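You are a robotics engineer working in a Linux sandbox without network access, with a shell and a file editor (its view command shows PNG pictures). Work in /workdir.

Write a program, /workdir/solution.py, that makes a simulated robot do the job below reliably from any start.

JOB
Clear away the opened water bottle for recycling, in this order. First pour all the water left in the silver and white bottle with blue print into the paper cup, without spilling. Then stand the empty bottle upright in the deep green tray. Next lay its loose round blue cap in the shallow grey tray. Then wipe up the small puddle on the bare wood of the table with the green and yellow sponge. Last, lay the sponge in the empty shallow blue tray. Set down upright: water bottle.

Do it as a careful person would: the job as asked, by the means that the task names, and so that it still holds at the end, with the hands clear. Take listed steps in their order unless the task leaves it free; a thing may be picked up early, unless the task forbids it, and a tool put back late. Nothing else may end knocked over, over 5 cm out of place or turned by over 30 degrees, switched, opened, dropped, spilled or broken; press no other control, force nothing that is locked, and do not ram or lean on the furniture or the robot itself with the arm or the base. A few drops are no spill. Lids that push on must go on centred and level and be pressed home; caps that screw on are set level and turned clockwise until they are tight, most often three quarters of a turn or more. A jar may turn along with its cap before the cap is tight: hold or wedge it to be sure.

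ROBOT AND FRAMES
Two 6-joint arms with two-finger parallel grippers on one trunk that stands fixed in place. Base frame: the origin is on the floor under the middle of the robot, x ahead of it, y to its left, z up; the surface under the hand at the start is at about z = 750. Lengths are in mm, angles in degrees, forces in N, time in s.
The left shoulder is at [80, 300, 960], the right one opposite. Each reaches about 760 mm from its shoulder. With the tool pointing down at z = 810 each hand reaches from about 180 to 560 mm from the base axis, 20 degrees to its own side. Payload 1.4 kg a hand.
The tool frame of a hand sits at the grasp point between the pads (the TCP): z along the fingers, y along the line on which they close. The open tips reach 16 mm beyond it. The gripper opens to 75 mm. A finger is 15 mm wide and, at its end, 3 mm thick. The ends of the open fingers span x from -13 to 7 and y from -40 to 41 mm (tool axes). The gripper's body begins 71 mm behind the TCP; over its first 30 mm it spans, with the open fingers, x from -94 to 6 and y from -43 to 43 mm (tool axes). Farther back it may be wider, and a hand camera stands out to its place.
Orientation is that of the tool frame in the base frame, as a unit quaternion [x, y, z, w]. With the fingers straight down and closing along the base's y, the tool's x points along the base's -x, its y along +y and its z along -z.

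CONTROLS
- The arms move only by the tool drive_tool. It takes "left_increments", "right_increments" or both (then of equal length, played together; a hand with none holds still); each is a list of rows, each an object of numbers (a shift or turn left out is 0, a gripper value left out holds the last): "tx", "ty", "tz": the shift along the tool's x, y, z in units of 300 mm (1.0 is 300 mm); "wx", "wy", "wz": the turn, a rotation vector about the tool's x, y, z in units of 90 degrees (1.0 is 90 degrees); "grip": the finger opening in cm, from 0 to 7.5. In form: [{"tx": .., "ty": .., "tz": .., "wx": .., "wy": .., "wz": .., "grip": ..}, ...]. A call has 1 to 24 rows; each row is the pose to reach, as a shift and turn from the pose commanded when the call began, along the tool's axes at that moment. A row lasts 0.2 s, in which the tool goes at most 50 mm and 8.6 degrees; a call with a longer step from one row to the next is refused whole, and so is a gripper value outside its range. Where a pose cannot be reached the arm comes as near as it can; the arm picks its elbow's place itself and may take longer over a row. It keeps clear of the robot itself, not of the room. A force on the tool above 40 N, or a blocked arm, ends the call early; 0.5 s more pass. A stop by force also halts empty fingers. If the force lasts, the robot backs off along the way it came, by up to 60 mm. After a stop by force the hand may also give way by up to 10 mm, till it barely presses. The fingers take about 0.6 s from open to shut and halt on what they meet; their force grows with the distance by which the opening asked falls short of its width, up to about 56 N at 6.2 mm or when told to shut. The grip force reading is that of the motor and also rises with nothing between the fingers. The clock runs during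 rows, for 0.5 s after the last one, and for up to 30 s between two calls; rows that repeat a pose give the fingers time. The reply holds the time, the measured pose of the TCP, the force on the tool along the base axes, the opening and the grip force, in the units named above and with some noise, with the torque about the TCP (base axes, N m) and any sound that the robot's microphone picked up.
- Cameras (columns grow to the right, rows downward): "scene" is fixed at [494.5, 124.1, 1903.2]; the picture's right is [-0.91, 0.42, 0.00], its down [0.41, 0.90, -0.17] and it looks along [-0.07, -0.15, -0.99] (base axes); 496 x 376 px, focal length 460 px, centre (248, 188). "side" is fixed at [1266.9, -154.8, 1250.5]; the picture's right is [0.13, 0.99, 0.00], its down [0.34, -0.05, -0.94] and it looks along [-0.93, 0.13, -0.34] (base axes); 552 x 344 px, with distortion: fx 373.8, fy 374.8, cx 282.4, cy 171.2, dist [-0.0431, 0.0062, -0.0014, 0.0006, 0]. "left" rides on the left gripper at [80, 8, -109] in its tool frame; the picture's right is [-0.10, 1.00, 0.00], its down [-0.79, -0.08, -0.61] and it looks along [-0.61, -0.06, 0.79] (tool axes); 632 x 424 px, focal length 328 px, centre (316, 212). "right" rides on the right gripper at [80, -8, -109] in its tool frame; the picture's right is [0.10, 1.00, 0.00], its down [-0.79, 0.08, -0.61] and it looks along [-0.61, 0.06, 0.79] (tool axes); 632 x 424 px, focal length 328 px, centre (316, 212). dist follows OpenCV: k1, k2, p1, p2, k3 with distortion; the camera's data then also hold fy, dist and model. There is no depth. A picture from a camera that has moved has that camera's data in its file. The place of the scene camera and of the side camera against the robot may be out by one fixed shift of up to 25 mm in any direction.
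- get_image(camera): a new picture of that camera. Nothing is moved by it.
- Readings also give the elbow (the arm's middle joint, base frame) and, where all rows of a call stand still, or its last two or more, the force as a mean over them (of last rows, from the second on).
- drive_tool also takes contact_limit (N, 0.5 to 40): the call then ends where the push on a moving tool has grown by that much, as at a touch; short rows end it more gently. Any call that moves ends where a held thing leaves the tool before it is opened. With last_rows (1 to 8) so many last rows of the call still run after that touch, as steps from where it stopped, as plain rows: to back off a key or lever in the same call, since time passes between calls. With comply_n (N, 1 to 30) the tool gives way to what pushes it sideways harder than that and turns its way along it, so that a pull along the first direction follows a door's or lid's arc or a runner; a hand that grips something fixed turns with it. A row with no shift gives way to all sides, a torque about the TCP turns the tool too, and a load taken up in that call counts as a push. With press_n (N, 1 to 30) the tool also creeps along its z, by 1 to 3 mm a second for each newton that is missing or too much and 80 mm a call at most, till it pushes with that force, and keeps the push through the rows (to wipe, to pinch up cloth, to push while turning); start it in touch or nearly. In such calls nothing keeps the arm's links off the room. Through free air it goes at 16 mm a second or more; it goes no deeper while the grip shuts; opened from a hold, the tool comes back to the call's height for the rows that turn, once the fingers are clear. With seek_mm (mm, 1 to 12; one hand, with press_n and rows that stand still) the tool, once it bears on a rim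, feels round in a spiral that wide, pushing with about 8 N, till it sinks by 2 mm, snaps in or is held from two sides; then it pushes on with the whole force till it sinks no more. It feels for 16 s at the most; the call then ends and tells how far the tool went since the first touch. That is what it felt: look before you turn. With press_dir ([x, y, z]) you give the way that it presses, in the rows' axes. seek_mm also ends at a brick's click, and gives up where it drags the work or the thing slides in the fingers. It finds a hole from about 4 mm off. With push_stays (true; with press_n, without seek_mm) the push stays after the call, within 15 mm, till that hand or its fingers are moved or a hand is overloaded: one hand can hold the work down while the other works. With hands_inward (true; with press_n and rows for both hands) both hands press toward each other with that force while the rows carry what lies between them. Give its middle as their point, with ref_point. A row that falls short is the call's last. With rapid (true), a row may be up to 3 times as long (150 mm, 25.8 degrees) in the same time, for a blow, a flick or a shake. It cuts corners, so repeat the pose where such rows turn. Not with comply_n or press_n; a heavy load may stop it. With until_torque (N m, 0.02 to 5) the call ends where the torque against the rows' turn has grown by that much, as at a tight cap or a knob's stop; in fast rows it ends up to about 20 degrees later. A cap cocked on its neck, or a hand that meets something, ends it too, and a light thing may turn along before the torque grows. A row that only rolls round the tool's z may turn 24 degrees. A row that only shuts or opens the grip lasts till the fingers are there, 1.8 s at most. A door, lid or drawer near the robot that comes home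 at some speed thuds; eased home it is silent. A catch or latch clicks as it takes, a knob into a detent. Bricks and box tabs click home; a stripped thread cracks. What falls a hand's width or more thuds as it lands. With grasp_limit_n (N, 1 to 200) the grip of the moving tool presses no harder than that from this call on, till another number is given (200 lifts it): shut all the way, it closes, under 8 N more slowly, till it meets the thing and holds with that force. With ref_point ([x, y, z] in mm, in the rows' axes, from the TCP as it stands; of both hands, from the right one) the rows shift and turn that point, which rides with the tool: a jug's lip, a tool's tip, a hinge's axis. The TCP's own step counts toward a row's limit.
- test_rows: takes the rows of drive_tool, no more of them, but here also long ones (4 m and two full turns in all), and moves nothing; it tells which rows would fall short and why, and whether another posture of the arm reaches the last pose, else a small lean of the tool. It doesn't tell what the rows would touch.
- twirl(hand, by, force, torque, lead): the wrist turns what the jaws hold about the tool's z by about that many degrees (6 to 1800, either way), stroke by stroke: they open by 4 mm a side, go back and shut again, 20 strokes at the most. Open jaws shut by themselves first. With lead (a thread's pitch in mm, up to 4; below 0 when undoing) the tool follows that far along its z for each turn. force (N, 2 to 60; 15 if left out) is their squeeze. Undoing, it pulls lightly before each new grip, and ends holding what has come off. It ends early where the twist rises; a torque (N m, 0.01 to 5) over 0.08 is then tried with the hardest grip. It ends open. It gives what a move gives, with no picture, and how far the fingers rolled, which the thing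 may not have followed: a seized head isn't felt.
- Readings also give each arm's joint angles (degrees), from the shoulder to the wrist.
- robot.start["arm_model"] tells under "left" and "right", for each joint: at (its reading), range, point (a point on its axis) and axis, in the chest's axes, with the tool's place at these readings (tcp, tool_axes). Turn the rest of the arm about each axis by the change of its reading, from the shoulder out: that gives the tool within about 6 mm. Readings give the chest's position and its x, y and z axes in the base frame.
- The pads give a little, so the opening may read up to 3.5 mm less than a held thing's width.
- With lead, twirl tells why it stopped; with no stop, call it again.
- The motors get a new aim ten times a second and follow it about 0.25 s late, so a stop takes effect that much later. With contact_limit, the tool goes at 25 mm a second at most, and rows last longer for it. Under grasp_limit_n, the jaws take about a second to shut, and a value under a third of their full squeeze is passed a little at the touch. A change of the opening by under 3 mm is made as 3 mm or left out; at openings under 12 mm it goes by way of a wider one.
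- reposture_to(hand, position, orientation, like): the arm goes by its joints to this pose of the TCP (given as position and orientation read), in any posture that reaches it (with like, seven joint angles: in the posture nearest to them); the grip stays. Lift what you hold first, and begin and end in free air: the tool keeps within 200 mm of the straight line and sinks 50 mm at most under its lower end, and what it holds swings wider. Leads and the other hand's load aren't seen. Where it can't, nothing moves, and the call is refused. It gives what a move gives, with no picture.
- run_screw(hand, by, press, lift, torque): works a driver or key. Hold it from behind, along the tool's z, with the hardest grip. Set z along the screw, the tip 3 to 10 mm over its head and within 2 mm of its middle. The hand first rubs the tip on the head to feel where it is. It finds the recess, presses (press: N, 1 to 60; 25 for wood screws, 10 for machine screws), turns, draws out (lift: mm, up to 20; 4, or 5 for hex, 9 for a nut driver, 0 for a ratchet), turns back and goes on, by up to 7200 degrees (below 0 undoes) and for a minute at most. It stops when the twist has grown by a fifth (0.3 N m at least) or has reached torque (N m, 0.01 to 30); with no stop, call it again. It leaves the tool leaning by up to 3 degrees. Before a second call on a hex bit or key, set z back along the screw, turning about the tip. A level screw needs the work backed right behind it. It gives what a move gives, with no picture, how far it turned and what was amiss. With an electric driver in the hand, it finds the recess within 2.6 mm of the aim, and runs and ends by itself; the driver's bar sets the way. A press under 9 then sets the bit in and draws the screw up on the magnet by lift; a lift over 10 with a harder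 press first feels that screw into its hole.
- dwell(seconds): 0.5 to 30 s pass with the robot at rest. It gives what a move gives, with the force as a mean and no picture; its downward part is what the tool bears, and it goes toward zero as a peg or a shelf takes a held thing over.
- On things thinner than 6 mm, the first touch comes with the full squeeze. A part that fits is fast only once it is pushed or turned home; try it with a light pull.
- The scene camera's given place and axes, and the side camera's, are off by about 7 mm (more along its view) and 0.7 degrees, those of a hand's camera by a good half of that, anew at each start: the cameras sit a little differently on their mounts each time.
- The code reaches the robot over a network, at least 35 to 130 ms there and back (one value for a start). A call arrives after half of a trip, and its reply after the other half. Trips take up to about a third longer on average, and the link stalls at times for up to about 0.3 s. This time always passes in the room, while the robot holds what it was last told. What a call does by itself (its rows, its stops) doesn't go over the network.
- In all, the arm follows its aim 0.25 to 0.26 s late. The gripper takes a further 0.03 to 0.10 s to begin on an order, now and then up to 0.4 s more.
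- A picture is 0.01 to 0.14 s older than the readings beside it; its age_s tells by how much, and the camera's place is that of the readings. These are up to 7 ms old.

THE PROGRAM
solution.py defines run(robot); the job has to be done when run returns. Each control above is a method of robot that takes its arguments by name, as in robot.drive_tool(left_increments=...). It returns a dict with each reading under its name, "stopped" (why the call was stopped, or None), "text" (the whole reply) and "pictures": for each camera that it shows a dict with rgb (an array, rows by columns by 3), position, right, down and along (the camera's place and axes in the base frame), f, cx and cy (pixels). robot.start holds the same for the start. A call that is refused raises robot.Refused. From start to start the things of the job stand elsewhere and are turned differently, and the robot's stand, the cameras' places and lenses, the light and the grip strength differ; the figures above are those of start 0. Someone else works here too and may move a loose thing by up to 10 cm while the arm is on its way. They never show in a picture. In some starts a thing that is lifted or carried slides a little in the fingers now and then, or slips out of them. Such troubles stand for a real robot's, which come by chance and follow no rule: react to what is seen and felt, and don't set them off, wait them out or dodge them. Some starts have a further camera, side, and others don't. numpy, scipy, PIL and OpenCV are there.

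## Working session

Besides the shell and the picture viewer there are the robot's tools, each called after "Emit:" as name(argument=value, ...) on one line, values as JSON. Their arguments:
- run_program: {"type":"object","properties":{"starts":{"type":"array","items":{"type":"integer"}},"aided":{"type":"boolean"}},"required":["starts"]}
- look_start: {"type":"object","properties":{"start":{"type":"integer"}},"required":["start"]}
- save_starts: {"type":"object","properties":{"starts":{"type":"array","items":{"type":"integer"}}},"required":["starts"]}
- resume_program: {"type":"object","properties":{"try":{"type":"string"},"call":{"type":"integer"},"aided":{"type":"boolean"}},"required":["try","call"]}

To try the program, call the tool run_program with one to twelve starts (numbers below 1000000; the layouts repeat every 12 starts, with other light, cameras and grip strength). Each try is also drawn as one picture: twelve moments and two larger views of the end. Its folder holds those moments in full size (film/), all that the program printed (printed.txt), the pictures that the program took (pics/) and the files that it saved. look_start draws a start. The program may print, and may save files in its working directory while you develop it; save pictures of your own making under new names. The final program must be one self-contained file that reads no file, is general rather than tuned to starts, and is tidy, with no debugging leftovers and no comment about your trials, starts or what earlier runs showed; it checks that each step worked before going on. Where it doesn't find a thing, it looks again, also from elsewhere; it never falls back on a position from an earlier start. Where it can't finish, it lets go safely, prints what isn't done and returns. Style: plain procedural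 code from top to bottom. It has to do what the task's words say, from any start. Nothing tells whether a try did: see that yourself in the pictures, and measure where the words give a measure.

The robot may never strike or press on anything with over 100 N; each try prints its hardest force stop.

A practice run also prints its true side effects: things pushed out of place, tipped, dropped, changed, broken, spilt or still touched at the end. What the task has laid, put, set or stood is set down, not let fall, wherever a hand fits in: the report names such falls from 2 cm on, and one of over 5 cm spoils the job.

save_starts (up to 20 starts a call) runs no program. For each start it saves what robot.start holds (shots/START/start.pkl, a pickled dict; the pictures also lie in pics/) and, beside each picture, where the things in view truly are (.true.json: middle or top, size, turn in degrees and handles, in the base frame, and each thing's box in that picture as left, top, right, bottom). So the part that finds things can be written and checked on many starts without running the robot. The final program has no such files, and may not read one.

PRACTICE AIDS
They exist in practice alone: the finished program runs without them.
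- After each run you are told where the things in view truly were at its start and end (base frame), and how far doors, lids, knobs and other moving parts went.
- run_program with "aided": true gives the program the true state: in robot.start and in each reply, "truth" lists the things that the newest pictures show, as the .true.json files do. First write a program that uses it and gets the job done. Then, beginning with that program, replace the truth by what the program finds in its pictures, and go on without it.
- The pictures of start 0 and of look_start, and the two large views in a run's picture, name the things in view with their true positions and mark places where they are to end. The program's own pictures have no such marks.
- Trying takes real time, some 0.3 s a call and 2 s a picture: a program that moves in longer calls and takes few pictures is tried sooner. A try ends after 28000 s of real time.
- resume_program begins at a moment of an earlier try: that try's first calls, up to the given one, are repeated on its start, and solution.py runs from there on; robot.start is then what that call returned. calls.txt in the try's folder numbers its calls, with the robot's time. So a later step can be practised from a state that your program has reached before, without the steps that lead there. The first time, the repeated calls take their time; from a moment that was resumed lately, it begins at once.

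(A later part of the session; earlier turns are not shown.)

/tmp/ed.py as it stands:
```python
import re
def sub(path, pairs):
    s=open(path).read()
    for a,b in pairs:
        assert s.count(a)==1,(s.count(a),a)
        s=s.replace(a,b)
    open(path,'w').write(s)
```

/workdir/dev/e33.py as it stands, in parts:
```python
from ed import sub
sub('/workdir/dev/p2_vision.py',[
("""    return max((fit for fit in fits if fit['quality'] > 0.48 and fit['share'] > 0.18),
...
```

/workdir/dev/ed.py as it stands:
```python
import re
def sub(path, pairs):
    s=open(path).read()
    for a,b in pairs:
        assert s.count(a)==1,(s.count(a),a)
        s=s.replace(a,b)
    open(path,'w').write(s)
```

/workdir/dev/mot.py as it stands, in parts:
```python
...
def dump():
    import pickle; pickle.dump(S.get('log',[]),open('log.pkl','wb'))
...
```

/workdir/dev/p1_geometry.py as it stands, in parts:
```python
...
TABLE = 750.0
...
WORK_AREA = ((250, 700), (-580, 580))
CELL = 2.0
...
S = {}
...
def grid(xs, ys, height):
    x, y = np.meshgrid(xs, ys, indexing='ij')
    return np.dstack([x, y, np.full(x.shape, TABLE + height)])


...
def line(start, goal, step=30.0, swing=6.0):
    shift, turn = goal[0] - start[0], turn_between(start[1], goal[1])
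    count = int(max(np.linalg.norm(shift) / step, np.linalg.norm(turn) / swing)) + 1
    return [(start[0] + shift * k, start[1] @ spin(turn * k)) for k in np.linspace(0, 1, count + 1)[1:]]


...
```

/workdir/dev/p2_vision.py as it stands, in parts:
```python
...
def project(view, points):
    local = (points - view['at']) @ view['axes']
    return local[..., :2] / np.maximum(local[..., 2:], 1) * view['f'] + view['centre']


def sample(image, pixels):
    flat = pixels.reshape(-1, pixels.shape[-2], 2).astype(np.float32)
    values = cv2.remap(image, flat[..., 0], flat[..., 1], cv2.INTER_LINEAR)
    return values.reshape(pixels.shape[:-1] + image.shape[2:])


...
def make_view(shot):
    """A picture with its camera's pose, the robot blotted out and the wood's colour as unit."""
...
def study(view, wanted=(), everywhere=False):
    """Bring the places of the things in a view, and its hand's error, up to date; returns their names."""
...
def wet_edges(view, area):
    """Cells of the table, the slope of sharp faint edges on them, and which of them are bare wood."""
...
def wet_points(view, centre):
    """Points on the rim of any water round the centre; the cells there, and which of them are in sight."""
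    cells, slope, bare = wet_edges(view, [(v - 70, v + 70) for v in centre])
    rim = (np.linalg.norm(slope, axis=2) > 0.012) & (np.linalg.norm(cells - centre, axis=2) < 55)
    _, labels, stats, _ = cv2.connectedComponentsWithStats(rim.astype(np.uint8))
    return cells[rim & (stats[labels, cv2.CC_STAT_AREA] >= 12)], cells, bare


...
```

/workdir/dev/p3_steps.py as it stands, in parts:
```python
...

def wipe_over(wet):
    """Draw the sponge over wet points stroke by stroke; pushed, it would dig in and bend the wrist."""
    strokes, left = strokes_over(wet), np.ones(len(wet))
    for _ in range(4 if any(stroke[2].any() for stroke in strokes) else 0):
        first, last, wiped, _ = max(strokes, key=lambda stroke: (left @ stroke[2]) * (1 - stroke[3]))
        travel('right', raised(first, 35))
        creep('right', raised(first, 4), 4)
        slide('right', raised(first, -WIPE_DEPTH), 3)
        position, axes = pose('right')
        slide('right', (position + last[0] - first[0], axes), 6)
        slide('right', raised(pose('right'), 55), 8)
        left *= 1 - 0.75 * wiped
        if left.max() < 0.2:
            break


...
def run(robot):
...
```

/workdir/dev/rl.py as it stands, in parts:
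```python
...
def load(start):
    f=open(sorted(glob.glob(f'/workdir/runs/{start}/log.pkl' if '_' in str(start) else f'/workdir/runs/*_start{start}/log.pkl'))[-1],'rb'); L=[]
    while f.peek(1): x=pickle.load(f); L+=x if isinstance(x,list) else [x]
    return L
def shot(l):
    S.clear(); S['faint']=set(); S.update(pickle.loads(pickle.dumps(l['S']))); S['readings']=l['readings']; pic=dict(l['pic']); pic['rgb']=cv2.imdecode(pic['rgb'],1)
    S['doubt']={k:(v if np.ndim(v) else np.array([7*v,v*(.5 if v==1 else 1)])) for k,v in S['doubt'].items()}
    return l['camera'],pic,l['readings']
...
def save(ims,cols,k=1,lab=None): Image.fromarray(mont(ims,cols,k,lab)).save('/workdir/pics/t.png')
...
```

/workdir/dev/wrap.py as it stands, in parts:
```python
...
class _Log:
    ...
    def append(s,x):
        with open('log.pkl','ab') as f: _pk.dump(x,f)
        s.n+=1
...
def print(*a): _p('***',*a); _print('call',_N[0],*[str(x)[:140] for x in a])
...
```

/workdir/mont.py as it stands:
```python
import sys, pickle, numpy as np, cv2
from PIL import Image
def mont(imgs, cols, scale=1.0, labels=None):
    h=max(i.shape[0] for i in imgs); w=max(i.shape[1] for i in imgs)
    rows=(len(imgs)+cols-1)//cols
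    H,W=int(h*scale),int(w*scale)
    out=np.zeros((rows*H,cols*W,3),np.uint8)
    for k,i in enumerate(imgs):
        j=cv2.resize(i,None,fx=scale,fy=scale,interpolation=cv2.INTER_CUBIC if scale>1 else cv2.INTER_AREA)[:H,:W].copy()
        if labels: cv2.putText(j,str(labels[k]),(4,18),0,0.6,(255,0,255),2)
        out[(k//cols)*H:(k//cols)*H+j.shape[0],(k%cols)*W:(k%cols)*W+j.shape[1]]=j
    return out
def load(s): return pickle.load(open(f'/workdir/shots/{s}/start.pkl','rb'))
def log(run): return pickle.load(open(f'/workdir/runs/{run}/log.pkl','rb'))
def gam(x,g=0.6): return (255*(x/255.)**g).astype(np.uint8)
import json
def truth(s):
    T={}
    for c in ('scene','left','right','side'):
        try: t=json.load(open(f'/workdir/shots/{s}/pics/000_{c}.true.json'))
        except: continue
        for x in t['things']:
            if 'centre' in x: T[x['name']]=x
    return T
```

```bash
cd /workdir && grep -v '^ go' runs/016_start404/dev.txt | head -32 | cut -c1-170; echo; grep -v '^ go' runs/016_start410/dev.txt | grep 'wet\|\*\*\*\|see_water' | cut -c1-150 | head -70; echo; tail -32 runs/016_start402/dev.txt | cut -c1-170
```

```text
  look 6 prepare scene all -> cap,spong,green,grey ,blue ,bottl MISS
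  look 6 prepare left  -> cap,green,grey   d [ -7.6 -11.1   8.8] tilt [-0.1 -3.6  0.3]
  look 6 prepare right  -> spong,cap,blue ,grey   d [ -3.7 -19.1   1.5] tilt [ 1.2 -0.9 -0.1]
  look 7 prepare scene  -> bottl,cap,spong,green,grey ,blue  
  wet scene 282 0.39 [548.2  14.1] [82. 72.]
  look 8 prepare/search scene cup -> bottl,cap,spong,green,grey ,blue  MISS
  look 9 prepare/search scene cup -> bottl,cap,spong,green,grey ,blue  MISS
  look 10 prepare/search left cup -> cap,green,grey  MISS d [-1.   1.5 -0.3] tilt [ 0.  -3.8  0.4]
  look 11 prepare/search left cup -> bottl,cap,spong,grey  MISS d [-1.9 -3.8 -4. ] tilt [-0.2 -3.9  0.4]
  look 12 prepare/search left cup -> green MISS d [0.6 1.1 1. ] tilt [-0.1 -4.   0.4]
  look 13 prepare/search right cup -> spong,cap,blue ,grey  MISS d [-1.4 -1.4  1. ] tilt [ 1.3 -1.  -0.1]
  look 14 prepare/search right cup -> cup,cap,bottl,grey   d [ 0.8 -0.5 -3. ] tilt [ 0.6 -0.8  0. ]
  look 15 prepare scene  -> bottl,cap,spong,green,grey ,blue  
  tint None
  look 16 pour/search scene cup -> bottl,cap,spong,green,grey ,blue  MISS
  look 17 pour/search scene cup -> bottl,cap,spong,green,grey ,blue  MISS
  look 18 pour/search left cup -> cup,cap,green,grey   d [-1.2  1.9  1.4] tilt [-0.1 -4.2  0.5]
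  look 19 pour/fetch/find scene  -> bottl,cap,spong,green,grey ,blue  
  look 20 pour/fetch/find left bottle -> bottl,cup,cap,spong,green,grey   d [-2.5 -3.9 -2.6] tilt [ 0.  -4.3  0.4]
  look 21 pour/fetch/stays left bottle -> bottl  d [-0.2 -1.2 -0.4] tilt [-0.4 -4.3  0.4]
  look 22 pour/fetch/home_in/stays left bottle -> bottl  d [-0.2  0.7  0.8] tilt [-0.4 -4.3  0.4]
  look 23 pour/fetch/home_in/stays left bottle -> bottl  d [-0.2  0.6 -0. ] tilt [-0.4 -4.2  0.4]
  look 24 pour/fetch/stays left bottle -> bottl  d [-0.7  0.7  3.2] tilt [-0.6 -4.2  0.4]
 grip 59 left 0 -> 60.2 59.2
  load 26 pour/fetch/check_load bottle True 0.8 [0. 0. 0.] [0. 0. 0.]
  look 27 pour scene  -> cap,spong,green,grey ,blue  
  look 28 pour/stays right cup -> cap,cup  d [1.7 0.2 4. ] tilt [ 0.4 -0.8  0. ]
  load 29 pour/check_load bottle True 0.84 [0. 0. 0.] [0. 0. 0.]
  look 30 pour/stays right cup -> cap,cup  d [ 1.   0.7 -3.3] tilt [ 0.5 -0.6 -0. ]
  load 31 pour/check_load bottle True 0.82 [0. 0. 0.] [0. 0. 0.]
  look 32 pour/stays right cup -> cap,cup  d [ 0.6  0.1 -1.1] tilt [ 0.6 -0.6 -0. ]
  load 33 pour/check_load bottle True 0.79 [0. 0. 0.] [0. 0. 0.]

  wet scene 341 0.97 [ 480.1 -140.7] [74. 86.]
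  look 60 wipe/see_water right  -> cup  d [-0.2 -1.3  0.7] tilt [0.9 2.3 1.8]
  wet right 474 0.95 [ 481.4 -135.1] [86. 88.]
  look 61 wipe/see_water scene  -> bottl,cup,cap,green,grey ,blue  
  wet scene 406 1.0 [ 480.3 -144.2] [84. 92.]
  look 63 wipe/see_water right  -> cup  d [-1.   0.5  3.6] tilt [0.5 2.3 1.8]
  wet right 76 0.95 [473.7 -97.3] [52. 24.]
  look 64 wipe/see_water scene  -> bottl,cup,cap,green,grey ,blue  
  wet scene 28 1.0 [464.3 -95.8] [14. 10.]
  look 66 wipe/see_water right  -> cup  d [-0.4  1.2  1.1] tilt [0.1 2.1 1.8]
  wet right 66 0.93 [ 500.5 -107.4] [32. 36.]
  look 67 wipe/see_water scene  -> bottl,cup,cap,green,grey ,blue  
  wet scene 0 1.0
  look 69 wipe/see_water right  -> cup  d [-1.2 -0.2 -1. ] tilt [0.3 1.7 1.8]
  wet right 35 0.94 [ 506.8 -111.3] [ 8. 38.]
  look 70 wipe/see_water scene  -> bottl,cup,cap,green,grey ,blue  
  wet scene 0 1.0
*** wipe: some water is left
  look 73 wipe/see_water right  -> cup  d [-1.6 -2.7  1.8] tilt [0.6 1.6 1.8]
  wet right 13 0.96 [505.3 -99.5] [ 2. 14.]
  look 74 wipe/see_water scene  -> bottl,cup,cap,green,grey ,blue  
  wet scene 0 1.0
  look 76 wipe/see_water right  -> cup  d [-1.   0.9 -3.4] tilt [0.5 1.3 1.9]
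  wet right 21 0.97 [ 504.4 -103.2] [ 4. 24.]
  look 77 wipe/see_water scene  -> bottl,cup,cap,green,grey ,blue  
  wet scene 0 1.0
  look 79 wipe/see_water right  -> cup  d [-0.7  0.5 -0.1] tilt [0.5 1.  1.9]
  wet right 21 0.95 [ 504.5 -101.5] [ 4. 22.]
  look 80 wipe/see_water scene  -> bottl,cup,cap,green,grey ,blue  
  wet scene 0 1.0
  look 82 wipe/see_water right  -> cup  d [-0.4  0.6  0.1] tilt [0.4 1.  1.9]
  wet right 56 0.96 [ 487.8 -100.1] [38. 24.]
  look 83 wipe/see_water scene  -> bottl,cup,cap,green,grey ,blue  
  wet scene 0 1.0
*** wipe: some water is left
  look 86 wipe/see_water right  -> cup  d [-0.2  0.1  0.3] tilt [0.4 0.9 1.9]
  wet right 27 0.96 [ 506.9 -112.8] [10. 40.]
  look 87 wipe/see_water scene  -> bottl,cup,cap,green,grey ,blue  
  wet scene 0 1.0
  look 89 wipe/see_water right  -> cup  d [-0.4  0.2  0.4] tilt [0.3 0.9 1.9]
  wet right 16 0.95 [ 504.8 -100.7] [ 2. 18.]
  look 90 wipe/see_water scene  -> bottl,cup,cap,green,grey ,blue  
  wet scene 0 1.0
  look 92 wipe/see_water right  -> cup  d [ 0.   0.4 -0.3] tilt [0.3 0.9 1.9]
  wet right 22 0.94 [ 504.8 -103.5] [ 2. 26.]
  look 93 wipe/see_water scene  -> bottl,cup,cap,green,grey ,blue  
  wet scene 0 1.0
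  look 95 wipe/see_water right  -> cup  d [-0.6  0.3  0.2] tilt [0.4 0.8 1.9]
  wet right 36 0.93 [ 495.4 -101.8] [24. 24.]
  look 96 wipe/see_water scene  -> bottl,cup,cap,green,grey ,blue  
  wet scene 0 1.0
*** wipe: some water is left
  look 99 wipe/see_water right  -> cup  d [-0.2  0.1  0.3] tilt [0.5 0.8 1.9]
  wet right 18 0.95 [ 504.5 -107. ] [ 2. 26.]
  look 100 wipe/see_water scene  -> bottl,cup,cap,green,grey ,blue  
  wet scene 0 1.0
  look 102 wipe/see_water right  -> cup  d [ 0.1 -0.5 -0.8] tilt [0.4 0.9 1.9]
  wet right 14 0.97 [ 504.6 -101.7] [ 2. 18.]
  look 103 wipe/see_water scene  -> bottl,cup,cap,green,grey ,blue  
  wet scene 0 1.0
  look 105 wipe/see_water right  -> cup  d [ 0.2  0.  -0. ] tilt [0.3 0.9 1.9]
  wet right 46 0.96 [ 497.7 -106.4] [32. 34.]
  look 106 wipe/see_water scene  -> bottl,cup,cap,green,grey ,blue  
  wet scene 0 1.0
  look 108 wipe/see_water right  -> cup  d [ 0.1 -0.   0.2] tilt [0.4 0.9 1.9]
  wet right 28 0.97 [ 495.8 -105. ] [26. 24.]
  look 109 wipe/see_water scene  -> bottl,cup,cap,green,grey ,blue  
  wet scene 0 1.0
*** All done.

 go 255 lay_sponge/home_in/creep right 1 t 350.2 at [ 397.9 -437.6  825.1] err [-0.6 -0.3 -0.5] 0.3 F [-2.5, 1.9, 2.4] w 44.9 5.5
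 go 256 lay_sponge/home_in/creep right 1 t 351.0 at [ 399.1 -436.3  819.9] err [-0.9 -0.4 -0. ] 0.2 F [-0.5, -0.5, 1.5] w 44.9 5.1
  look 73 lay_sponge/home_in/stays right blue tray -> blue   d [-0.5 -1.1  0.1] tilt [ 1.1 -0.5  0.9]
 go 258 lay_sponge/home_in/creep right 1 t 352.3 at [ 399.7 -435.2  818.5] err [-0.6 -0.1 -1.4] 0.3 F [2.9, -2.5, -0.9] w 44.9 5.8
  look 74 lay_sponge/home_in/stays right blue tray -> blue   d [ 0.   0.1 -0.3] tilt [ 1.1 -0.5  0.9]
  load 75 lay_sponge/check_load sponge True 0.55 [-1.5 -0.1  5.3] [-0.4 -1.1  0.8]
 go 261 lay_sponge/creep right 1 t 354.1 at [ 402.4 -428.8  814. ] err [-1.2  3.5 -1.2] 0.8 F [-3.3, 1.0, -0.2] w 44.9 5.8
 go 262 lay_sponge/creep right 1 t 354.9 at [ 408.6 -429.7  813.5] err [ 0.9 -0.2  1.3] 0.6 F [-2.5, 2.2, 1.7] w 44.9 6.1
 go 263 lay_sponge/creep right 1 t 355.7 at [ 411.4 -426.3  808.5] err [-0.2  0.2 -0.8] 0.2 F [-0.6, -0.2, -1.2] w 44.9 6.1
 go 264 lay_sponge/creep right 1 t 356.5 at [ 416.  -423.9  807.2] err [ 0.4 -0.2  0.8] 0.2 F [-2.6, 1.0, 1.2] w 44.9 5.8
 go 265 lay_sponge/creep right 1 t 357.4 at [ 418.7 -420.7  802.5] err [-0.9  0.1 -0.9] 0.2 F [-3.7, 2.2, 0.1] w 44.9 5.8
 go 266 lay_sponge/creep right 1 t 358.2 at [ 419.1 -420.4  798. ] err [-0.1  0.4  0.8] 0.4 F [-2.2, 0.5, 1.5] w 44.9 5.7
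 go 267 lay_sponge/creep right 1 t 359.0 at [ 423.1 -422.7  795. ] err [ 3.4 -1.8  3.1] 0.7 F [-3.2, 0.9, 1.9] w 44.9 5.5
 go 268 lay_sponge/creep right 1 t 359.8 at [ 423.4 -419.8  792.5] err [-1.2 -0.3 -0.9] 0.2 F [-3.3, 0.8, 1.0] w 44.9 5.8
 go 269 lay_sponge/creep right 1 t 360.6 at [ 423.  -415.3  789. ] err [-3.2  1.  -2.9] 0.4 F [-0.7, -0.2, 0.4] w 44.9 5.7
 go 270 lay_sponge/creep right 1 t 361.4 at [ 425.4 -417.2  789.4] err [ 2.5 -1.   1.6] 0.5 F [-2.1, 2.6, 2.0] w 44.9 5.7
 go 271 lay_sponge/creep right 1 t 362.3 at [ 422.7 -415.8  785.4] err [-0.1  1.2 -1.1] 0.4 F [2.1, -0.7, 1.1] w 44.9 6.4
 go 272 lay_sponge/creep right 1 t 363.1 at [ 422.3 -418.2  784.1] err [-0.5 -0.3 -1.2] 0.4 F [1.5, 0.2, 0.3] w 44.9 5.8
 go 273 lay_sponge/creep right 1 t 363.9 at [ 422.4 -417.9  781.4] err [-0.3  0.8 -2.6] 0.1 F [-0.2, 1.4, 0.6] w 44.9 6.0
 grip 274 right 75.0 -> 74.9 0.0
 go 275 lay_sponge/release/creep right 1 t 366.0 at [ 419.5 -417.   781.7] err [-2.8  1.  -5.7] 0.8 F [3.5, -1.0, -3.4] w 74.9 0.0
 go 276 lay_sponge/release/creep right 2 t 367.0 at [ 422.1 -418.1  793.2] err [-0.3 -0.2 -0.2] 0.1 F [0.2, -0.4, -2.0] w 74.9 0.2
 go 277 lay_sponge/release/creep right 1 t 367.8 at [ 422.5 -418.   799.5] err [ 0.1 -0.1  0.1] 0.1 F [-0.5, 1.6, -3.0] w 74.9 0.0
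 go 278 lay_sponge/release/creep right 1 t 368.6 at [ 422.8 -418.1  805.4] err [ 0.4 -0.2  0. ] 0.2 F [-1.0, 0.5, -2.3] w 74.9 0.1
 go 279 lay_sponge/release right 7 t 370.6 at [ 392.9 -443.1  841.3] err [ 2.9 -1.2  2.7] 0.6 F [5.4, -3.9, -2.5] w 74.9 0.0
 grip 280 right 75.0 -> 74.9 0.1
  look 76 lay_sponge/check_in right sponge+blue tray -> spong,blue   d [ 0.6  1.6 -1. ] tilt [ 1.1 -0.7  0.9]
 go 282 confirm/clear_hands/park/travel right 17 t 376.1 at [ 169.9 -489.7 1020.3] err [-0.1  0.8  0.3] 1.0 F [0.4, 0.1, -1.4] w 74.9 0.0
  look 77 confirm scene bottle+green tray -> bottl,cup,spong,cap,green,grey  
  look 78 confirm scene cap+grey tray -> bottl,cup,spong,cap,green,grey  
  look 79 confirm scene sponge+blue tray -> bottl,cup,spong,cap,green,grey  MISS
*** All done.
```

```bash
cd /workdir && cat > dev/tw3.py <<'E'
from rl import *
ims=[];lab=[]
for a in sys.argv[1:]:
    s,ii=a.split(':'); L=load(s)
    for i in ii.split(','):
        l=L[int(i)]; sh=shot(l); v=make_view(sh); study(v); c=S['puddle'].mean(axis=0)
        pts,cells,bare=wet_points(v,c)
        g=grid(np.arange(c[0]+80,c[0]-80,-.5),np.arange(c[1]+80,c[1]-80,-.5),0)
        f=sample(v['image'],project(v,g)); im=np.clip((f-.55)*420,0,255).astype(np.uint8).copy()
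        for p in pts: cv2.circle(im,(int((c[1]+80-p[1])*2),int((c[0]+80-p[0])*2)),1,(255,0,255),-1)
        ims.append(im); lab.append(f'{s[-3:]}:{i} {len(pts)}')
save(ims,4,1,lab)
E
rm -f pics/t.png; ./py dev/tw3.py 016_start410:60,63,66,69,73,82,95,105 014_start308:$(grep 'see_water right' runs/014_start308/dev.txt | awk '{print $2}' | tail -4 | paste -sd,)
```

```text
(no output)
```

View /workdir/pics/t.png

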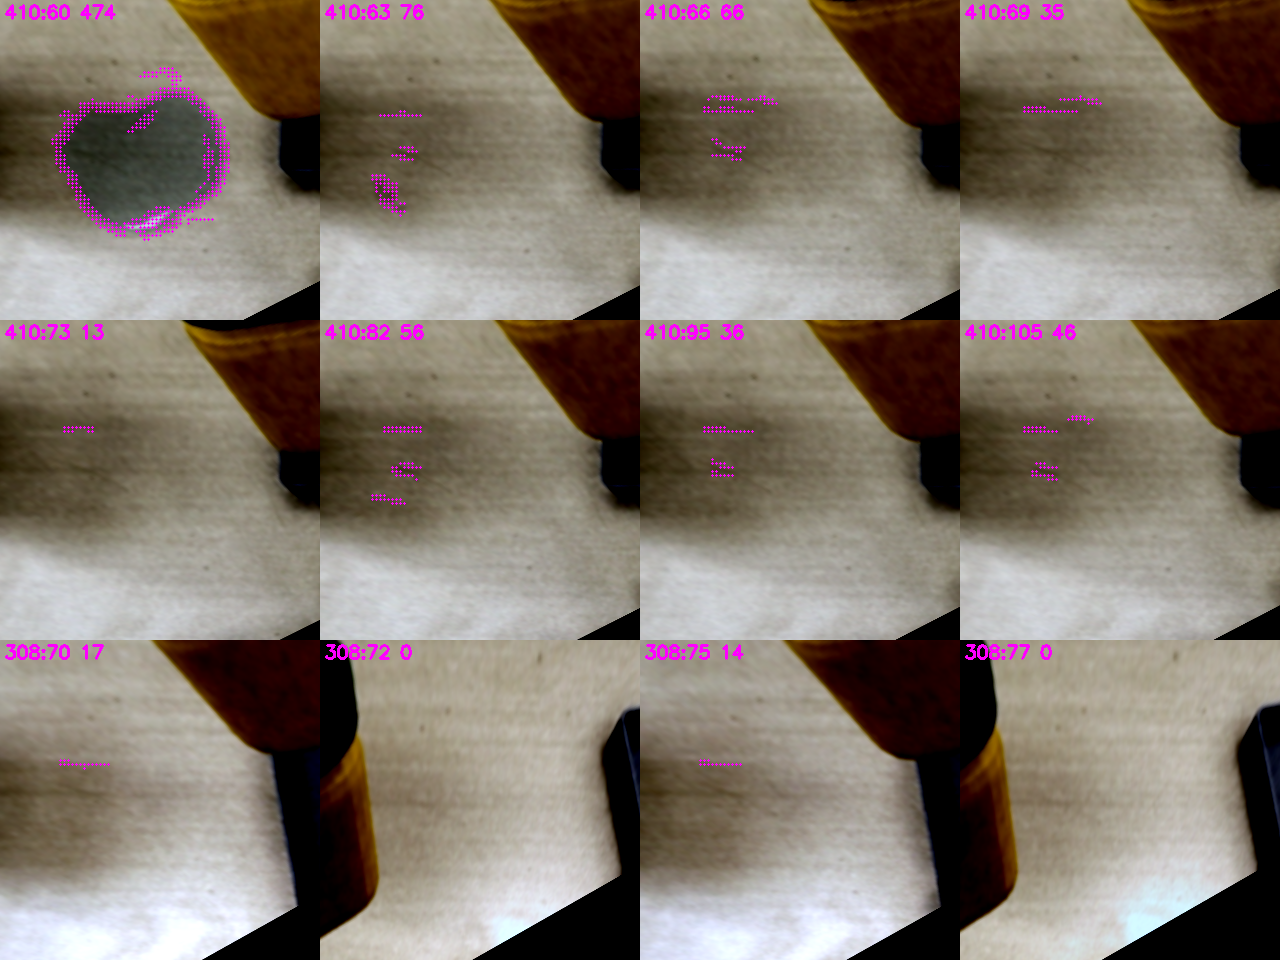

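```bash
cd /workdir && cat > dev/tw4.py <<'E'
from rl import *
from multiprocessing import Pool
def one(run):
    out=[]
    try: L=load(run)
    except Exception: return out
    wiped=False; n=0; first={}
    idx=[i for i,l in enumerate(L) if 'see_water' in l['who']]
    txt=open(f'/workdir/runs/{run}/dev.txt').read().split('\n')
    fw=next((int(t.split()[1]) for t in txt if t.startswith(' go') and 'wipe_over' in t),10**6)
    for i in idx:
        l=L[i]
        try:
            sh=shot(l); v=make_view(sh); study(v); c=S['puddle'].mean(axis=0)
        except Exception as e: continue
        cells,slope,bare=wet_edges(v,[(x-70,x+70) for x in c]); mag=np.linalg.norm(slope,axis=2)
        rim=(mag>0.012)&(np.linalg.norm(cells-c,axis=2)<55)
        k,lab,st,_=cv2.connectedComponentsWithStats(rim.astype(np.uint8))
        if l['n']<fw:
            if rim.sum()>100: first.setdefault(l['camera'],np.percentile(mag[rim],75))
            continue
        for j in range(1,k):
            if st[j,4]>=8:
                s=slope[lab==j]; e=np.linalg.eigvalsh(s.T@s); m=cells[lab==j].mean(axis=0)
                g=grid(np.arange(m[0]+25,m[0]-25,-.5),np.arange(m[1]+25,m[1]-25,-.5),0)
                f=sample(v['image'],project(v,g)); im=np.clip((f/np.median(f,axis=(0,1))-.7)*480,0,255).astype(np.uint8)
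                out.append(dict(run=run,i=i,cam=l['camera'],area=st[j,4],mx=mag[lab==j].max(),ratio=e[0]/e[1],im=im,first=first.get(l['camera'],0)))
    return out
runs=[r.split('/')[-1] for r in sorted(glob.glob('/workdir/runs/01[0-246]_*'))]
with Pool(8) as p: R=sum(p.map(one,runs),[])
pickle.dump(R,open('/tmp/tw4.pkl','wb')); print(len(R))
R=[r for r in R if r['area']>=12]; R.sort(key=lambda r:r['ratio']); print(len(R))
ims=[]
for r in R:
    im=r['im'].copy()
    for t,y in ((f"{r['run'][-3:]}{r['cam'][0]} {r['area']}",10),(f"{r['ratio']:.2f} {r['mx']*1000:.0f}/{r['first']*1000:.0f}",96)): cv2.putText(im,t,(1,y),0,.38,(255,0,255),1)
    ims.append(im)
save(ims,12,1)
E
nproc; rm -f pics/t.png; time ./py dev/tw4.py
```

```text
2
131
73
real	0m50.766s
user	1m26.329s
sys	0m6.404s
```

View /workdir/pics/t.png

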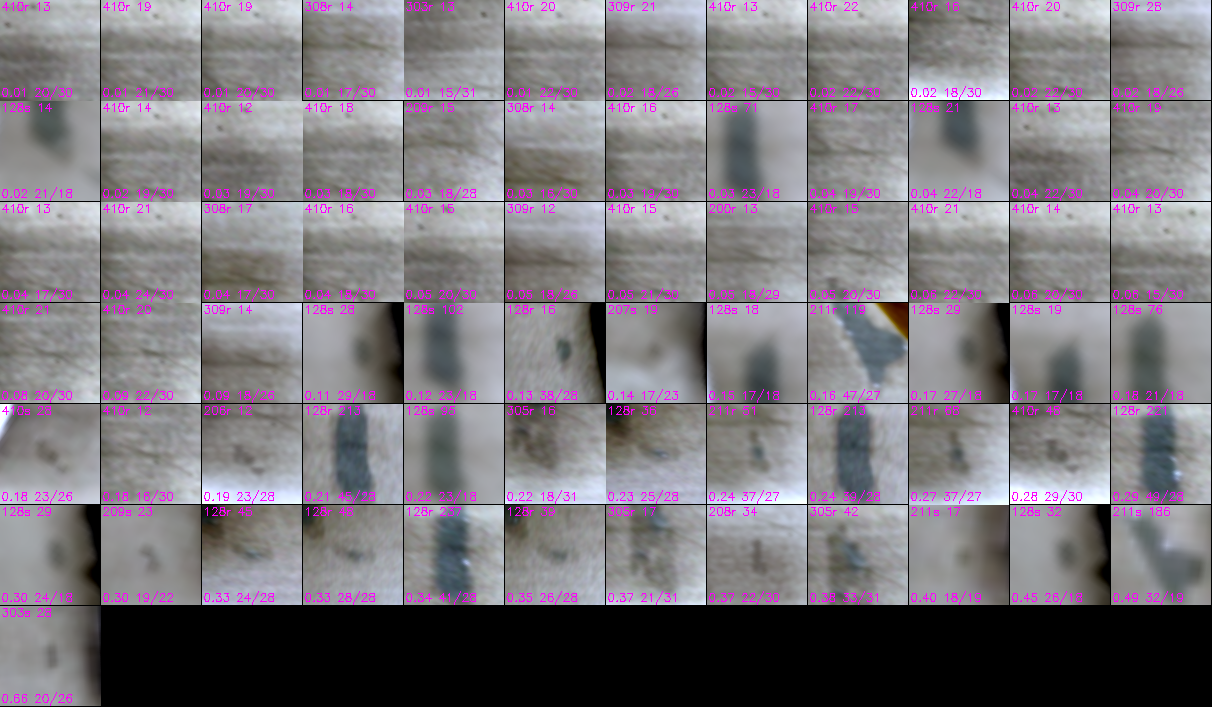

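```bash
cd /workdir && cat > dev/tw5.py <<'E'
from rl import *
from multiprocessing import Pool
def sc(view):
    cells, slope, bare = wet_edges(view, WORK_AREA)
    slope = slope / np.maximum(np.linalg.norm(slope, axis=2, keepdims=True), 0.015)
    x, y = np.mgrid[-22:23, -22:23] * CELL
    radius = np.hypot(x, y) + 1e-6
    ring = np.dstack([x, y]) / radius[..., None] ** 2 * (abs(radius - 30) < 13)[..., None] * CELL / (2 * np.pi)
    score = cv2.matchTemplate(np.maximum(np.linalg.norm(slope, axis=2, keepdims=True) - 0.5, 0) * 2 * slope, ring.astype(np.float32), cv2.TM_CCORR)
    score = cv2.GaussianBlur(score, (0, 0), 2)
    return score,cells[22:-22,22:-22],bare[22:-22,22:-22]
def one(run):
    try: L=load(run)
    except Exception: return ''
    c=L[-1]['S']['puddle']
    if c is None: return ''
    c=c.mean(axis=0) if not run.endswith('404') else np.array([545,-70.])
    def pick(f): return next((l for l in L if f(l)),None)
    o=run[-3:]
    for nm,l in (('sc',pick(lambda l:l['who']=='wipe/fetch/find' and l['camera']=='scene')),('sc2',pick(lambda l:l['who'].startswith('confirm') and l['camera']=='scene')),('cap',pick(lambda l:l['who']=='lay_cap/fetch/find' and l['camera']=='right')),
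              ('tray',pick(lambda l:l['who']=='lay_cap/find' and l['camera']=='right')),('w',pick(lambda l:'see_water' in l['who'] and l['camera']=='right'))):
        if l is None: o+=f' | {nm} -'; continue
        v=make_view(shot(l)); study(v); s,cells,bare=sc(v); d=np.linalg.norm(cells-c,axis=2)
        o+=f' | {nm} {s[d<25].max():.1f}/{s[d>60].max():.1f} {bare[d<40].mean():.1f} {len(wet_points(v,c)[0]):3d}'
    return o
runs=[r.split('/')[-1] for r in sorted(glob.glob('/workdir/runs/01[1246]_*'))]
with Pool(2) as p: print('\n'.join(p.map(one,runs)))
E
./py - <<'E'
from ed import sub
sub('dev/p2_vision.py',[('''    """Points on the rim of any water round the centre; the cells there, and which of them are in sight."""
''','''    """Points on the rim of any water round the centre; the cells there, and which of them are in sight.

    A short edge that runs only one way is the wood's grain.
    """
'''),('''    _, labels, stats, _ = cv2.connectedComponentsWithStats(rim.astype(np.uint8))
    return cells[rim & (stats[labels, cv2.CC_STAT_AREA] >= 12)], cells, bare
''','''    count, labels = cv2.connectedComponents(rim.astype(np.uint8))
    for label in range(1, count):
        edge = slope[labels == label]
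        weak, strong = np.linalg.eigvalsh(edge.T @ edge)
        rim[labels == label] = len(edge) >= (12 if weak > 0.1 * strong else 45)
    return cells[rim], cells, bare
''')])
E
time ./py dev/tw5.py
```

```text
120 | sc - | sc2 - | cap - | tray - | w -
121 | sc 1.9/0.6 1.0 305 | sc2 0.0/0.6 1.0   0 | cap 1.5/0.8 1.0 349 | tray 1.3/0.5 1.0 418 | w 1.4/0.5 0.8 349
122 | sc 1.8/1.4 1.0 405 | sc2 0.0/0.7 1.0   0 | cap 1.5/1.2 0.9 243 | tray 1.5/0.4 1.0 407 | w 1.5/0.9 1.0 433
123 | sc 1.9/0.6 1.0 393 | sc2 0.0/0.6 1.0   0 | cap 0.6/0.7 0.6  37 | tray 1.5/0.7 1.0 395 | w 1.4/0.8 1.0 273
124 | sc 1.9/1.1 1.0 343 | sc2 0.0/1.1 1.0   0 | cap 1.4/0.9 1.0 402 | tray 1.2/0.9 0.9 385 | w 1.4/0.8 0.9 414
125 | sc 1.8/1.2 1.0 236 | sc2 0.0/0.7 1.0   0 | cap 1.4/1.0 1.0 330 | tray 1.4/0.7 1.0 426 | w 1.5/0.4 0.9 331
126 | sc 1.6/0.8 1.0 339 | sc2 0.0/0.8 1.0   0 | cap 1.4/0.7 0.9 264 | tray 1.1/0.6 0.7 202 | w 1.4/0.5 1.0 325
127 | sc 2.0/0.7 1.0 357 | sc2 -0.0/0.8 1.0   0 | cap 1.2/0.9 1.0 478 | tray 1.2/0.6 1.0 522 | w 1.1/0.8 0.9 383
128 | sc 1.9/0.8 1.0 307 | sc2 0.0/0.7 1.0   0 | cap 1.4/1.5 1.0 368 | tray 1.3/0.4 1.0 507 | w 1.4/0.6 0.9 372
129 | sc 1.9/1.3 1.0 268 | sc2 0.0/1.2 1.0   0 | cap 1.9/1.8 0.9 263 | tray 1.7/0.5 1.0 349 | w 1.5/0.3 0.9 237
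130 | sc 1.8/0.6 1.0 341 | sc2 0.0/0.6 1.0   0 | cap 1.1/0.7 1.0 476 | tray 1.0/0.8 1.0 471 | w 1.1/0.5 0.9 372
200 | sc 1.9/0.9 1.0 376 | sc2 0.0/0.2 1.0   0 | cap 1.4/1.2 1.0 443 | tray 1.3/0.4 1.0 474 | w 1.6/0.6 0.9 380
201 | sc 1.9/0.9 1.0 351 | sc2 0.0/0.8 1.0   0 | cap 1.2/1.1 1.0 444 | tray 1.3/0.7 1.0 455 | w 1.3/0.6 0.9 362
202 | sc 2.1/0.6 1.0 340 | sc2 0.0/0.6 1.0   0 | cap 1.2/0.9 1.0 424 | tray 1.0/0.7 1.0 515 | w 1.3/0.6 1.0 532
203 | sc 1.9/0.8 1.0 323 | sc2 0.0/0.7 1.0   0 | cap 1.4/1.0 1.0 423 | tray 1.3/0.5 1.0 443 | w 1.4/0.9 0.9 372
204 | sc 1.5/1.2 1.0 375 | sc2 0.0/0.9 1.0   0 | cap 1.2/0.9 0.8 273 | tray 1.3/0.4 1.0 323 | w 1.6/0.4 1.0 361
205 | sc 1.9/0.4 1.0 310 | sc2 0.0/0.4 1.0   0 | cap 1.5/1.1 1.0 413 | tray 1.3/0.6 1.0 436 | w 1.4/0.4 0.9 348
206 | sc 1.3/0.6 0.9 306 | sc2 0.0/0.5 0.9   0 | cap 1.6/1.5 0.9 298 | tray 1.6/0.6 1.0 391 | w 1.7/1.0 1.0 343
207 | sc 1.7/1.0 1.0 442 | sc2 0.0/1.0 1.0   0 | cap 1.2/1.4 1.0 268 | tray 1.3/0.3 1.0 465 | w 1.3/1.4 0.9 338
208 | sc 1.6/0.8 1.0 265 | sc2 0.0/0.9 1.0   0 | cap 1.5/0.8 1.0 391 | tray 1.1/0.8 0.7 210 | w 1.4/1.0 0.7 292
209 | sc 2.0/0.9 1.0 309 | sc2 -0.0/0.6 1.0   0 | cap 1.0/0.9 1.0 353 | tray 1.3/0.4 1.0 452 | w 1.3/0.8 0.9 402
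210 | sc 1.6/0.7 1.0 334 | sc2 0.0/0.4 1.0   0 | cap 1.3/0.5 0.8 247 | tray 1.2/0.7 0.8 307 | w 1.4/0.4 1.0 366
211 | sc 1.8/0.7 1.0 346 | sc2 - | cap 1.6/1.5 1.0 358 | tray 1.4/0.7 1.0 446 | w 1.4/0.7 1.0 352
300 | sc 1.8/1.1 1.0 431 | sc2 0.0/1.0 1.0   0 | cap 0.8/0.9 0.7 278 | tray 1.2/0.1 1.0 343 | w 1.2/0.6 1.0 480
301 | sc 1.9/0.7 1.0 329 | sc2 0.0/0.7 1.0   0 | cap 1.1/0.8 1.0 515 | tray 1.2/0.5 1.0 497 | w 1.3/0.6 0.8 458
302 | sc 1.9/1.3 1.0 445 | sc2 0.0/0.8 1.0   0 | cap 1.4/1.6 1.0 383 | tray 1.5/0.5 1.0 422 | w 1.3/1.1 0.9 389
303 | sc 1.8/0.9 1.0 359 | sc2 0.0/0.8 1.0   0 | cap 0.8/1.2 0.5 153 | tray 1.3/0.6 1.0 475 | w 1.2/1.1 1.0 340
304 | sc 1.6/1.0 1.0 303 | sc2 0.0/0.7 1.0   0 | cap 1.6/1.1 1.0 354 | tray 1.3/1.2 1.0 307 | w 1.5/1.0 0.9 360
305 | sc 1.8/0.9 0.9 208 | sc2 0.0/0.6 0.9   0 | cap 1.3/1.0 1.0 355 | tray 1.4/0.6 1.0 361 | w 1.3/0.8 1.0 320
306 | sc 1.8/0.5 1.0 250 | sc2 0.0/0.2 1.0   0 | cap 1.6/0.5 0.9 245 | tray 1.7/0.6 1.0 351 | w 1.5/0.6 0.9 294
307 | sc 1.6/0.7 1.0 423 | sc2 0.0/0.8 1.0   0 | cap 1.1/1.6 1.0 478 | tray 1.0/0.6 1.0 523 | w 1.1/1.1 0.9 384
308 | sc 1.6/1.1 1.0 533 | sc2 0.0/1.0 1.0   0 | cap 1.0/1.2 1.0 471 | tray 1.1/0.6 0.9 540 | w 1.4/0.7 1.0 443
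309 | sc 1.8/0.9 1.0 376 | sc2 0.0/0.5 1.0   0 | cap 1.7/1.3 1.0 334 | tray 1.6/0.7 1.0 378 | w 1.6/0.7 1.0 374
310 | sc 1.7/0.3 1.0 258 | sc2 0.0/0.3 1.0   0 | cap 1.7/0.6 1.0 331 | tray 1.5/0.7 1.0 359 | w 1.6/0.5 1.0 364
311 | sc 1.6/0.5 1.0 461 | sc2 0.0/0.5 1.0   0 | cap 1.1/1.1 1.0 458 | tray 1.1/0.7 1.0 530 | w 1.2/1.2 0.9 436
402 | sc 1.8/0.6 1.0 275 | sc2 0.0/0.5 1.0   0 | cap 1.7/0.7 0.8 238 | tray 1.8/0.7 1.0 305 | w 1.7/0.5 1.0 329
404 | sc 0.6/0.5 0.6  36 | sc2 - | cap 1.6/0.5 0.7 221 | tray 1.4/0.6 1.0 296 | w 1.2/0.6 0.6 162
405 | sc 1.9/1.2 0.9 265 | sc2 0.0/1.1 1.0   0 | cap 1.5/1.6 1.0 403 | tray 1.3/0.6 1.0 401 | w 1.3/1.2 1.0 432
410 | sc 1.6/0.9 1.0 379 | sc2 0.0/0.6 1.0   0 | cap 1.3/1.2 0.9 411 | tray 1.2/0.7 0.9 485 | w 1.5/1.3 1.0 455
real	0m46.616s
user	1m24.015s
sys	0m3.212s
```

```bash
cd /workdir && cat > dev/tw6.py <<'E'
from rl import *
from multiprocessing import Pool
exec(open('dev/tw5.py').read().split('def one')[0].split('import Pool')[1])
def one(run):
    out=[]
    try: L=load(run)
    except Exception: return out
    c=L[-1]['S']['puddle']
    if c is None or not any('see_water' in l['who'] for l in L): return out
    c=c.mean(axis=0) if not run.endswith('404') else np.array([552,-55.])
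    def pick(f): return next((l for l in L if f(l)),None)
    places=pick(lambda l:l['who'].startswith('pour'))['S']
    for nm,l in (('sc',pick(lambda l:l['who']=='wipe/fetch/find' and l['camera']=='scene')),('s0',L[7]),('cap',pick(lambda l:l['who']=='lay_cap/fetch/find' and l['camera']=='right')),
              ('tray',pick(lambda l:l['who']=='lay_cap/find' and l['camera']=='right')),('w',pick(lambda l:'see_water' in l['who'] and l['camera']=='right')),('sv',L[4]),('lb',pick(lambda l:l['who']=='pour/fetch/find' and l['camera']=='left'))):
        if l is None: continue
        if nm in('sv','s0'): l={**l,'S':{**places,'held':l['S']['held']}}
        v=make_view(shot(l)); study(v); s,cells,bare=sc(v); s=s.copy()
        for k in range(4):
            i,j=np.unravel_index(s.argmax(),s.shape); m=cells[i,j]; val=s[i,j]
            if val<0.45: break
            s[max(i-22,0):i+23,max(j-22,0):j+23]=-1
            g=grid(np.arange(m[0]+60,m[0]-60,-1.2),np.arange(m[1]+60,m[1]-60,-1.2),0)
            f=sample(v['image'],project(v,g)); pts,ce,b=wet_points(v,m)
            out.append(dict(run=run,nm=nm,score=val,true=np.linalg.norm(m-c)<28,m=m,f=f,n=len(pts),bare=b,flat=sample(v['image'],project(v,np.dstack([ce,np.full(ce.shape[:2],TABLE)]))),d=np.linalg.norm(ce-m,axis=2)))
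    return out
runs=[r.split('/')[-1] for r in sorted(glob.glob('/workdir/runs/01[1246]_*'))]
with Pool(2) as p: R=sum(p.map(one,runs),[])
pickle.dump(R,open('/tmp/tw6.pkl','wb')); print(len(R),sum(r['true'] for r in R))
F=sorted([r for r in R if not r['true']],key=lambda r:-r['score'])[:72]+sorted([r for r in R if r['true']],key=lambda r:r['score'])[:24]
ims=[]
for r in F:
    im=np.clip(r['f']*200,0,255).astype(np.uint8)
    for t,y in ((f"{r['run'][-3:]}{r['nm']} {r['score']:.1f}",10),(f"{r['m'][0]:.0f},{r['m'][1]:.0f}",96)): cv2.putText(im,t,(1,y),0,.38,(255,0,255),1)
    ims.append(im)
save(ims,12,1)
E
rm -f pics/t.png; time ./py dev/tw6.py
```

```text
839 253
real	1m44.593s
user	3m6.851s
sys	0m6.160s
```

View /workdir/pics/t.png

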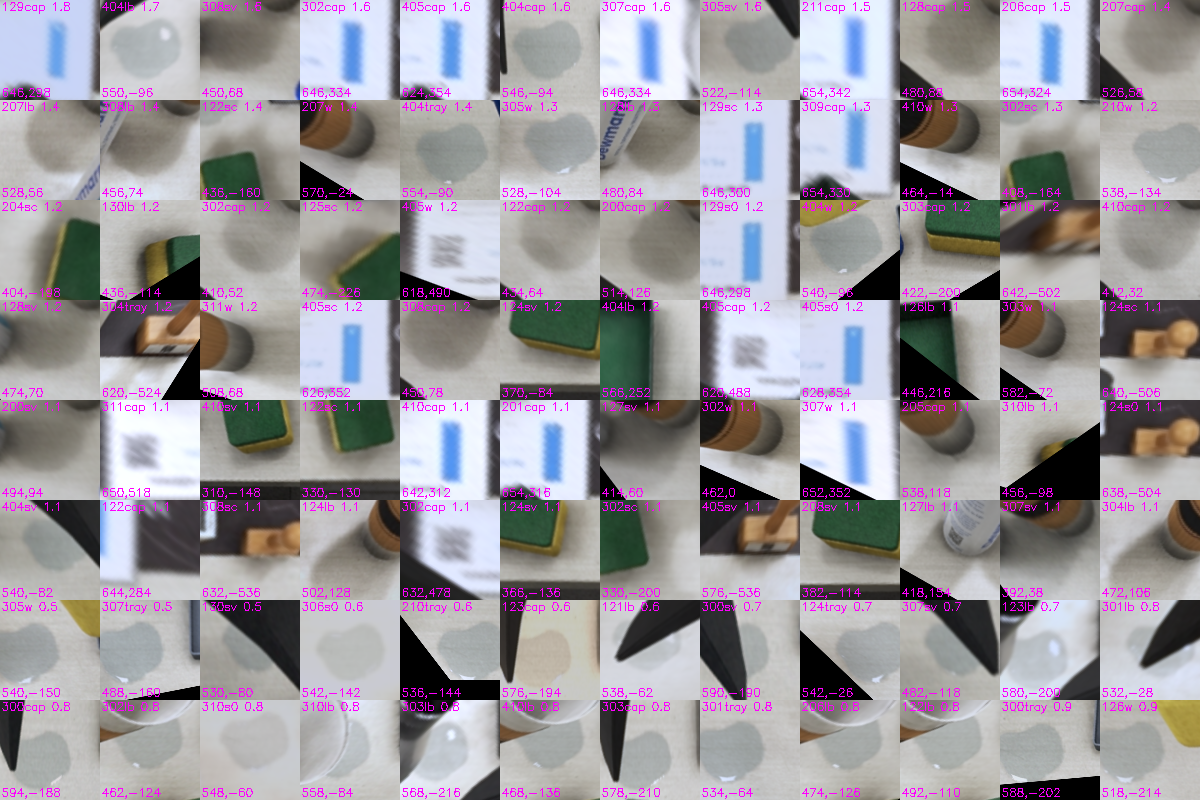

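```bash
cd /workdir && cat > dev/tw7.py <<'E'
import pickle,numpy as np
import matplotlib; matplotlib.use('Agg')
E
cat > dev/tw7.py <<'E'
import pickle,numpy as np,cv2
from rl import save
np.set_printoptions(linewidth=200,suppress=True,precision=2)
R=pickle.load(open('/tmp/tw6.pkl','rb'))
C={}
for r in R:
    if r['true'] and r['nm']=='tray': C.setdefault(r['run'],r['m'])
C['016_start404']=np.array([550,-94.])
for r in R:
    d=np.linalg.norm(r['m']-C.get(r['run'],r['m']+999)); r['true']=r['true'] and d<25 or d<25; r['amb']=25<=d<60
    f,b,d=r['flat'],r['bare'],r['d']
    i=b&(d<20); o=b&(abs(d-47)<5)
    r['si']=b[d<20].mean(); r['so']=b[abs(d-47)<5].mean()
    if i.sum()<10 or o.sum()<10: r['dark']=r['tint']=r['ot']=r['sp']=0; continue
    a=np.median(f[i],axis=0); w=np.median(f[o],axis=0)
    r['dark']=a[0]/w[0]; r['tint']=a[2]/a[0]/(w[2]/w[0]); r['ot']=w[2]/w[0]; r['sp']=np.subtract(*np.percentile(f[i][:,0],[85,15]))/a[0]
R=[r for r in R if not r['amb']]
for grp,nms in (('scene',('sc','s0')),('hand',('cap','tray','w','sv','lb'))):
  for t in (True,False):
    Q=[r for r in R if r['nm'] in nms and r['true']==t and r['dark']>0]
    print(grp,t,len(Q))
    for k in ('score','n','si','so','dark','tint','ot','sp'): print('   ',k.ljust(6),np.percentile([r[k] for r in Q],[0,2,10,50,90,98,100]))
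im=np.full((700,1200,3),255,np.uint8)
for r in R:
    if r['dark']>0:
        sc=r['nm'] in('sc','s0')
        cv2.circle(im,(int((r['dark']-.6)*1200)+600*sc,int(700-(r['tint']-.9)*2800)),int(1+3*r['score']),(0,160,0) if r['true'] else (255,0,0),1)
cv2.line(im,(0,420),(1200,420),(0,0,0)); cv2.line(im,(480,0),(480,700),(0,0,0)); cv2.line(im,(1080,0),(1080,700),(0,0,0))
save([im],1)
pickle.dump(R,open('/tmp/tw7.pkl','wb'))
E
rm -f pics/t.png; ./py dev/tw7.py
```

```text
scene True 75
    score  [0.58 0.69 1.45 1.82 1.96 2.06 2.06]
    n      [ 17.    61.24 200.8  313.   384.6  440.6  485.  ]
    si     [1. 1. 1. 1. 1. 1. 1.]
    so     [0.63 0.67 0.8  1.   1.   1.   1.  ]
    dark   [0.8  0.81 0.82 0.86 0.89 0.92 0.93]
    tint   [0.97 0.98 1.   1.02 1.04 1.05 1.05]
    ot     [0.95 0.96 0.97 1.   1.02 1.04 1.05]
    sp     [0.01 0.01 0.01 0.03 0.04 0.06 0.07]
scene False 66
    score  [0.45 0.45 0.48 0.67 0.98 1.22 1.3 ]
    n      [  0.   41.3  63.5 516.  750.5 811.7 987. ]
    si     [0.03 0.04 0.05 0.83 1.   1.   1.  ]
    so     [0.27 0.32 0.42 0.79 0.99 1.   1.  ]
    dark   [0.72 0.76 0.78 0.97 1.01 1.08 1.11]
    tint   [0.91 0.92 0.94 1.   1.07 1.1  1.16]
    ot     [0.94 0.94 0.95 1.03 1.15 1.17 1.17]
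    sp     [0.01 0.02 0.04 0.1  0.22 0.24 0.25]
hand True 165
    score  [0.61 0.72 0.91 1.28 1.61 1.72 1.89]
    n      [ 46.    88.4  146.4  340.   456.2  491.88 526.  ]
    si     [0.05 0.21 0.48 1.   1.   1.   1.  ]
    so     [0.09 0.24 0.46 0.76 1.   1.   1.  ]
    dark   [0.75 0.78 0.79 0.85 0.88 0.91 0.95]
    tint   [0.94 1.   1.01 1.04 1.06 1.07 1.07]
    ot     [0.9  0.91 0.94 0.98 1.   1.05 1.08]
    sp     [0.01 0.02 0.02 0.04 0.07 0.09 0.28]
hand False 165
    score  [0.46 0.48 0.54 0.74 1.21 1.54 1.81]
    n      [   0.      8.68   56.    164.    713.4   999.92 1188.  ]
    si     [0.03 0.03 0.04 0.24 1.   1.   1.  ]
    so     [0.03 0.1  0.24 0.53 0.86 0.99 1.  ]
    dark   [0.62 0.67 0.75 0.87 1.   1.09 1.13]
    tint   [0.79 0.87 0.92 0.97 1.1  1.16 1.2 ]
    ot     [0.89 0.91 0.94 1.01 1.14 1.19 1.23]
    sp     [0.01 0.01 0.03 0.07 0.24 0.29 0.4 ]
```

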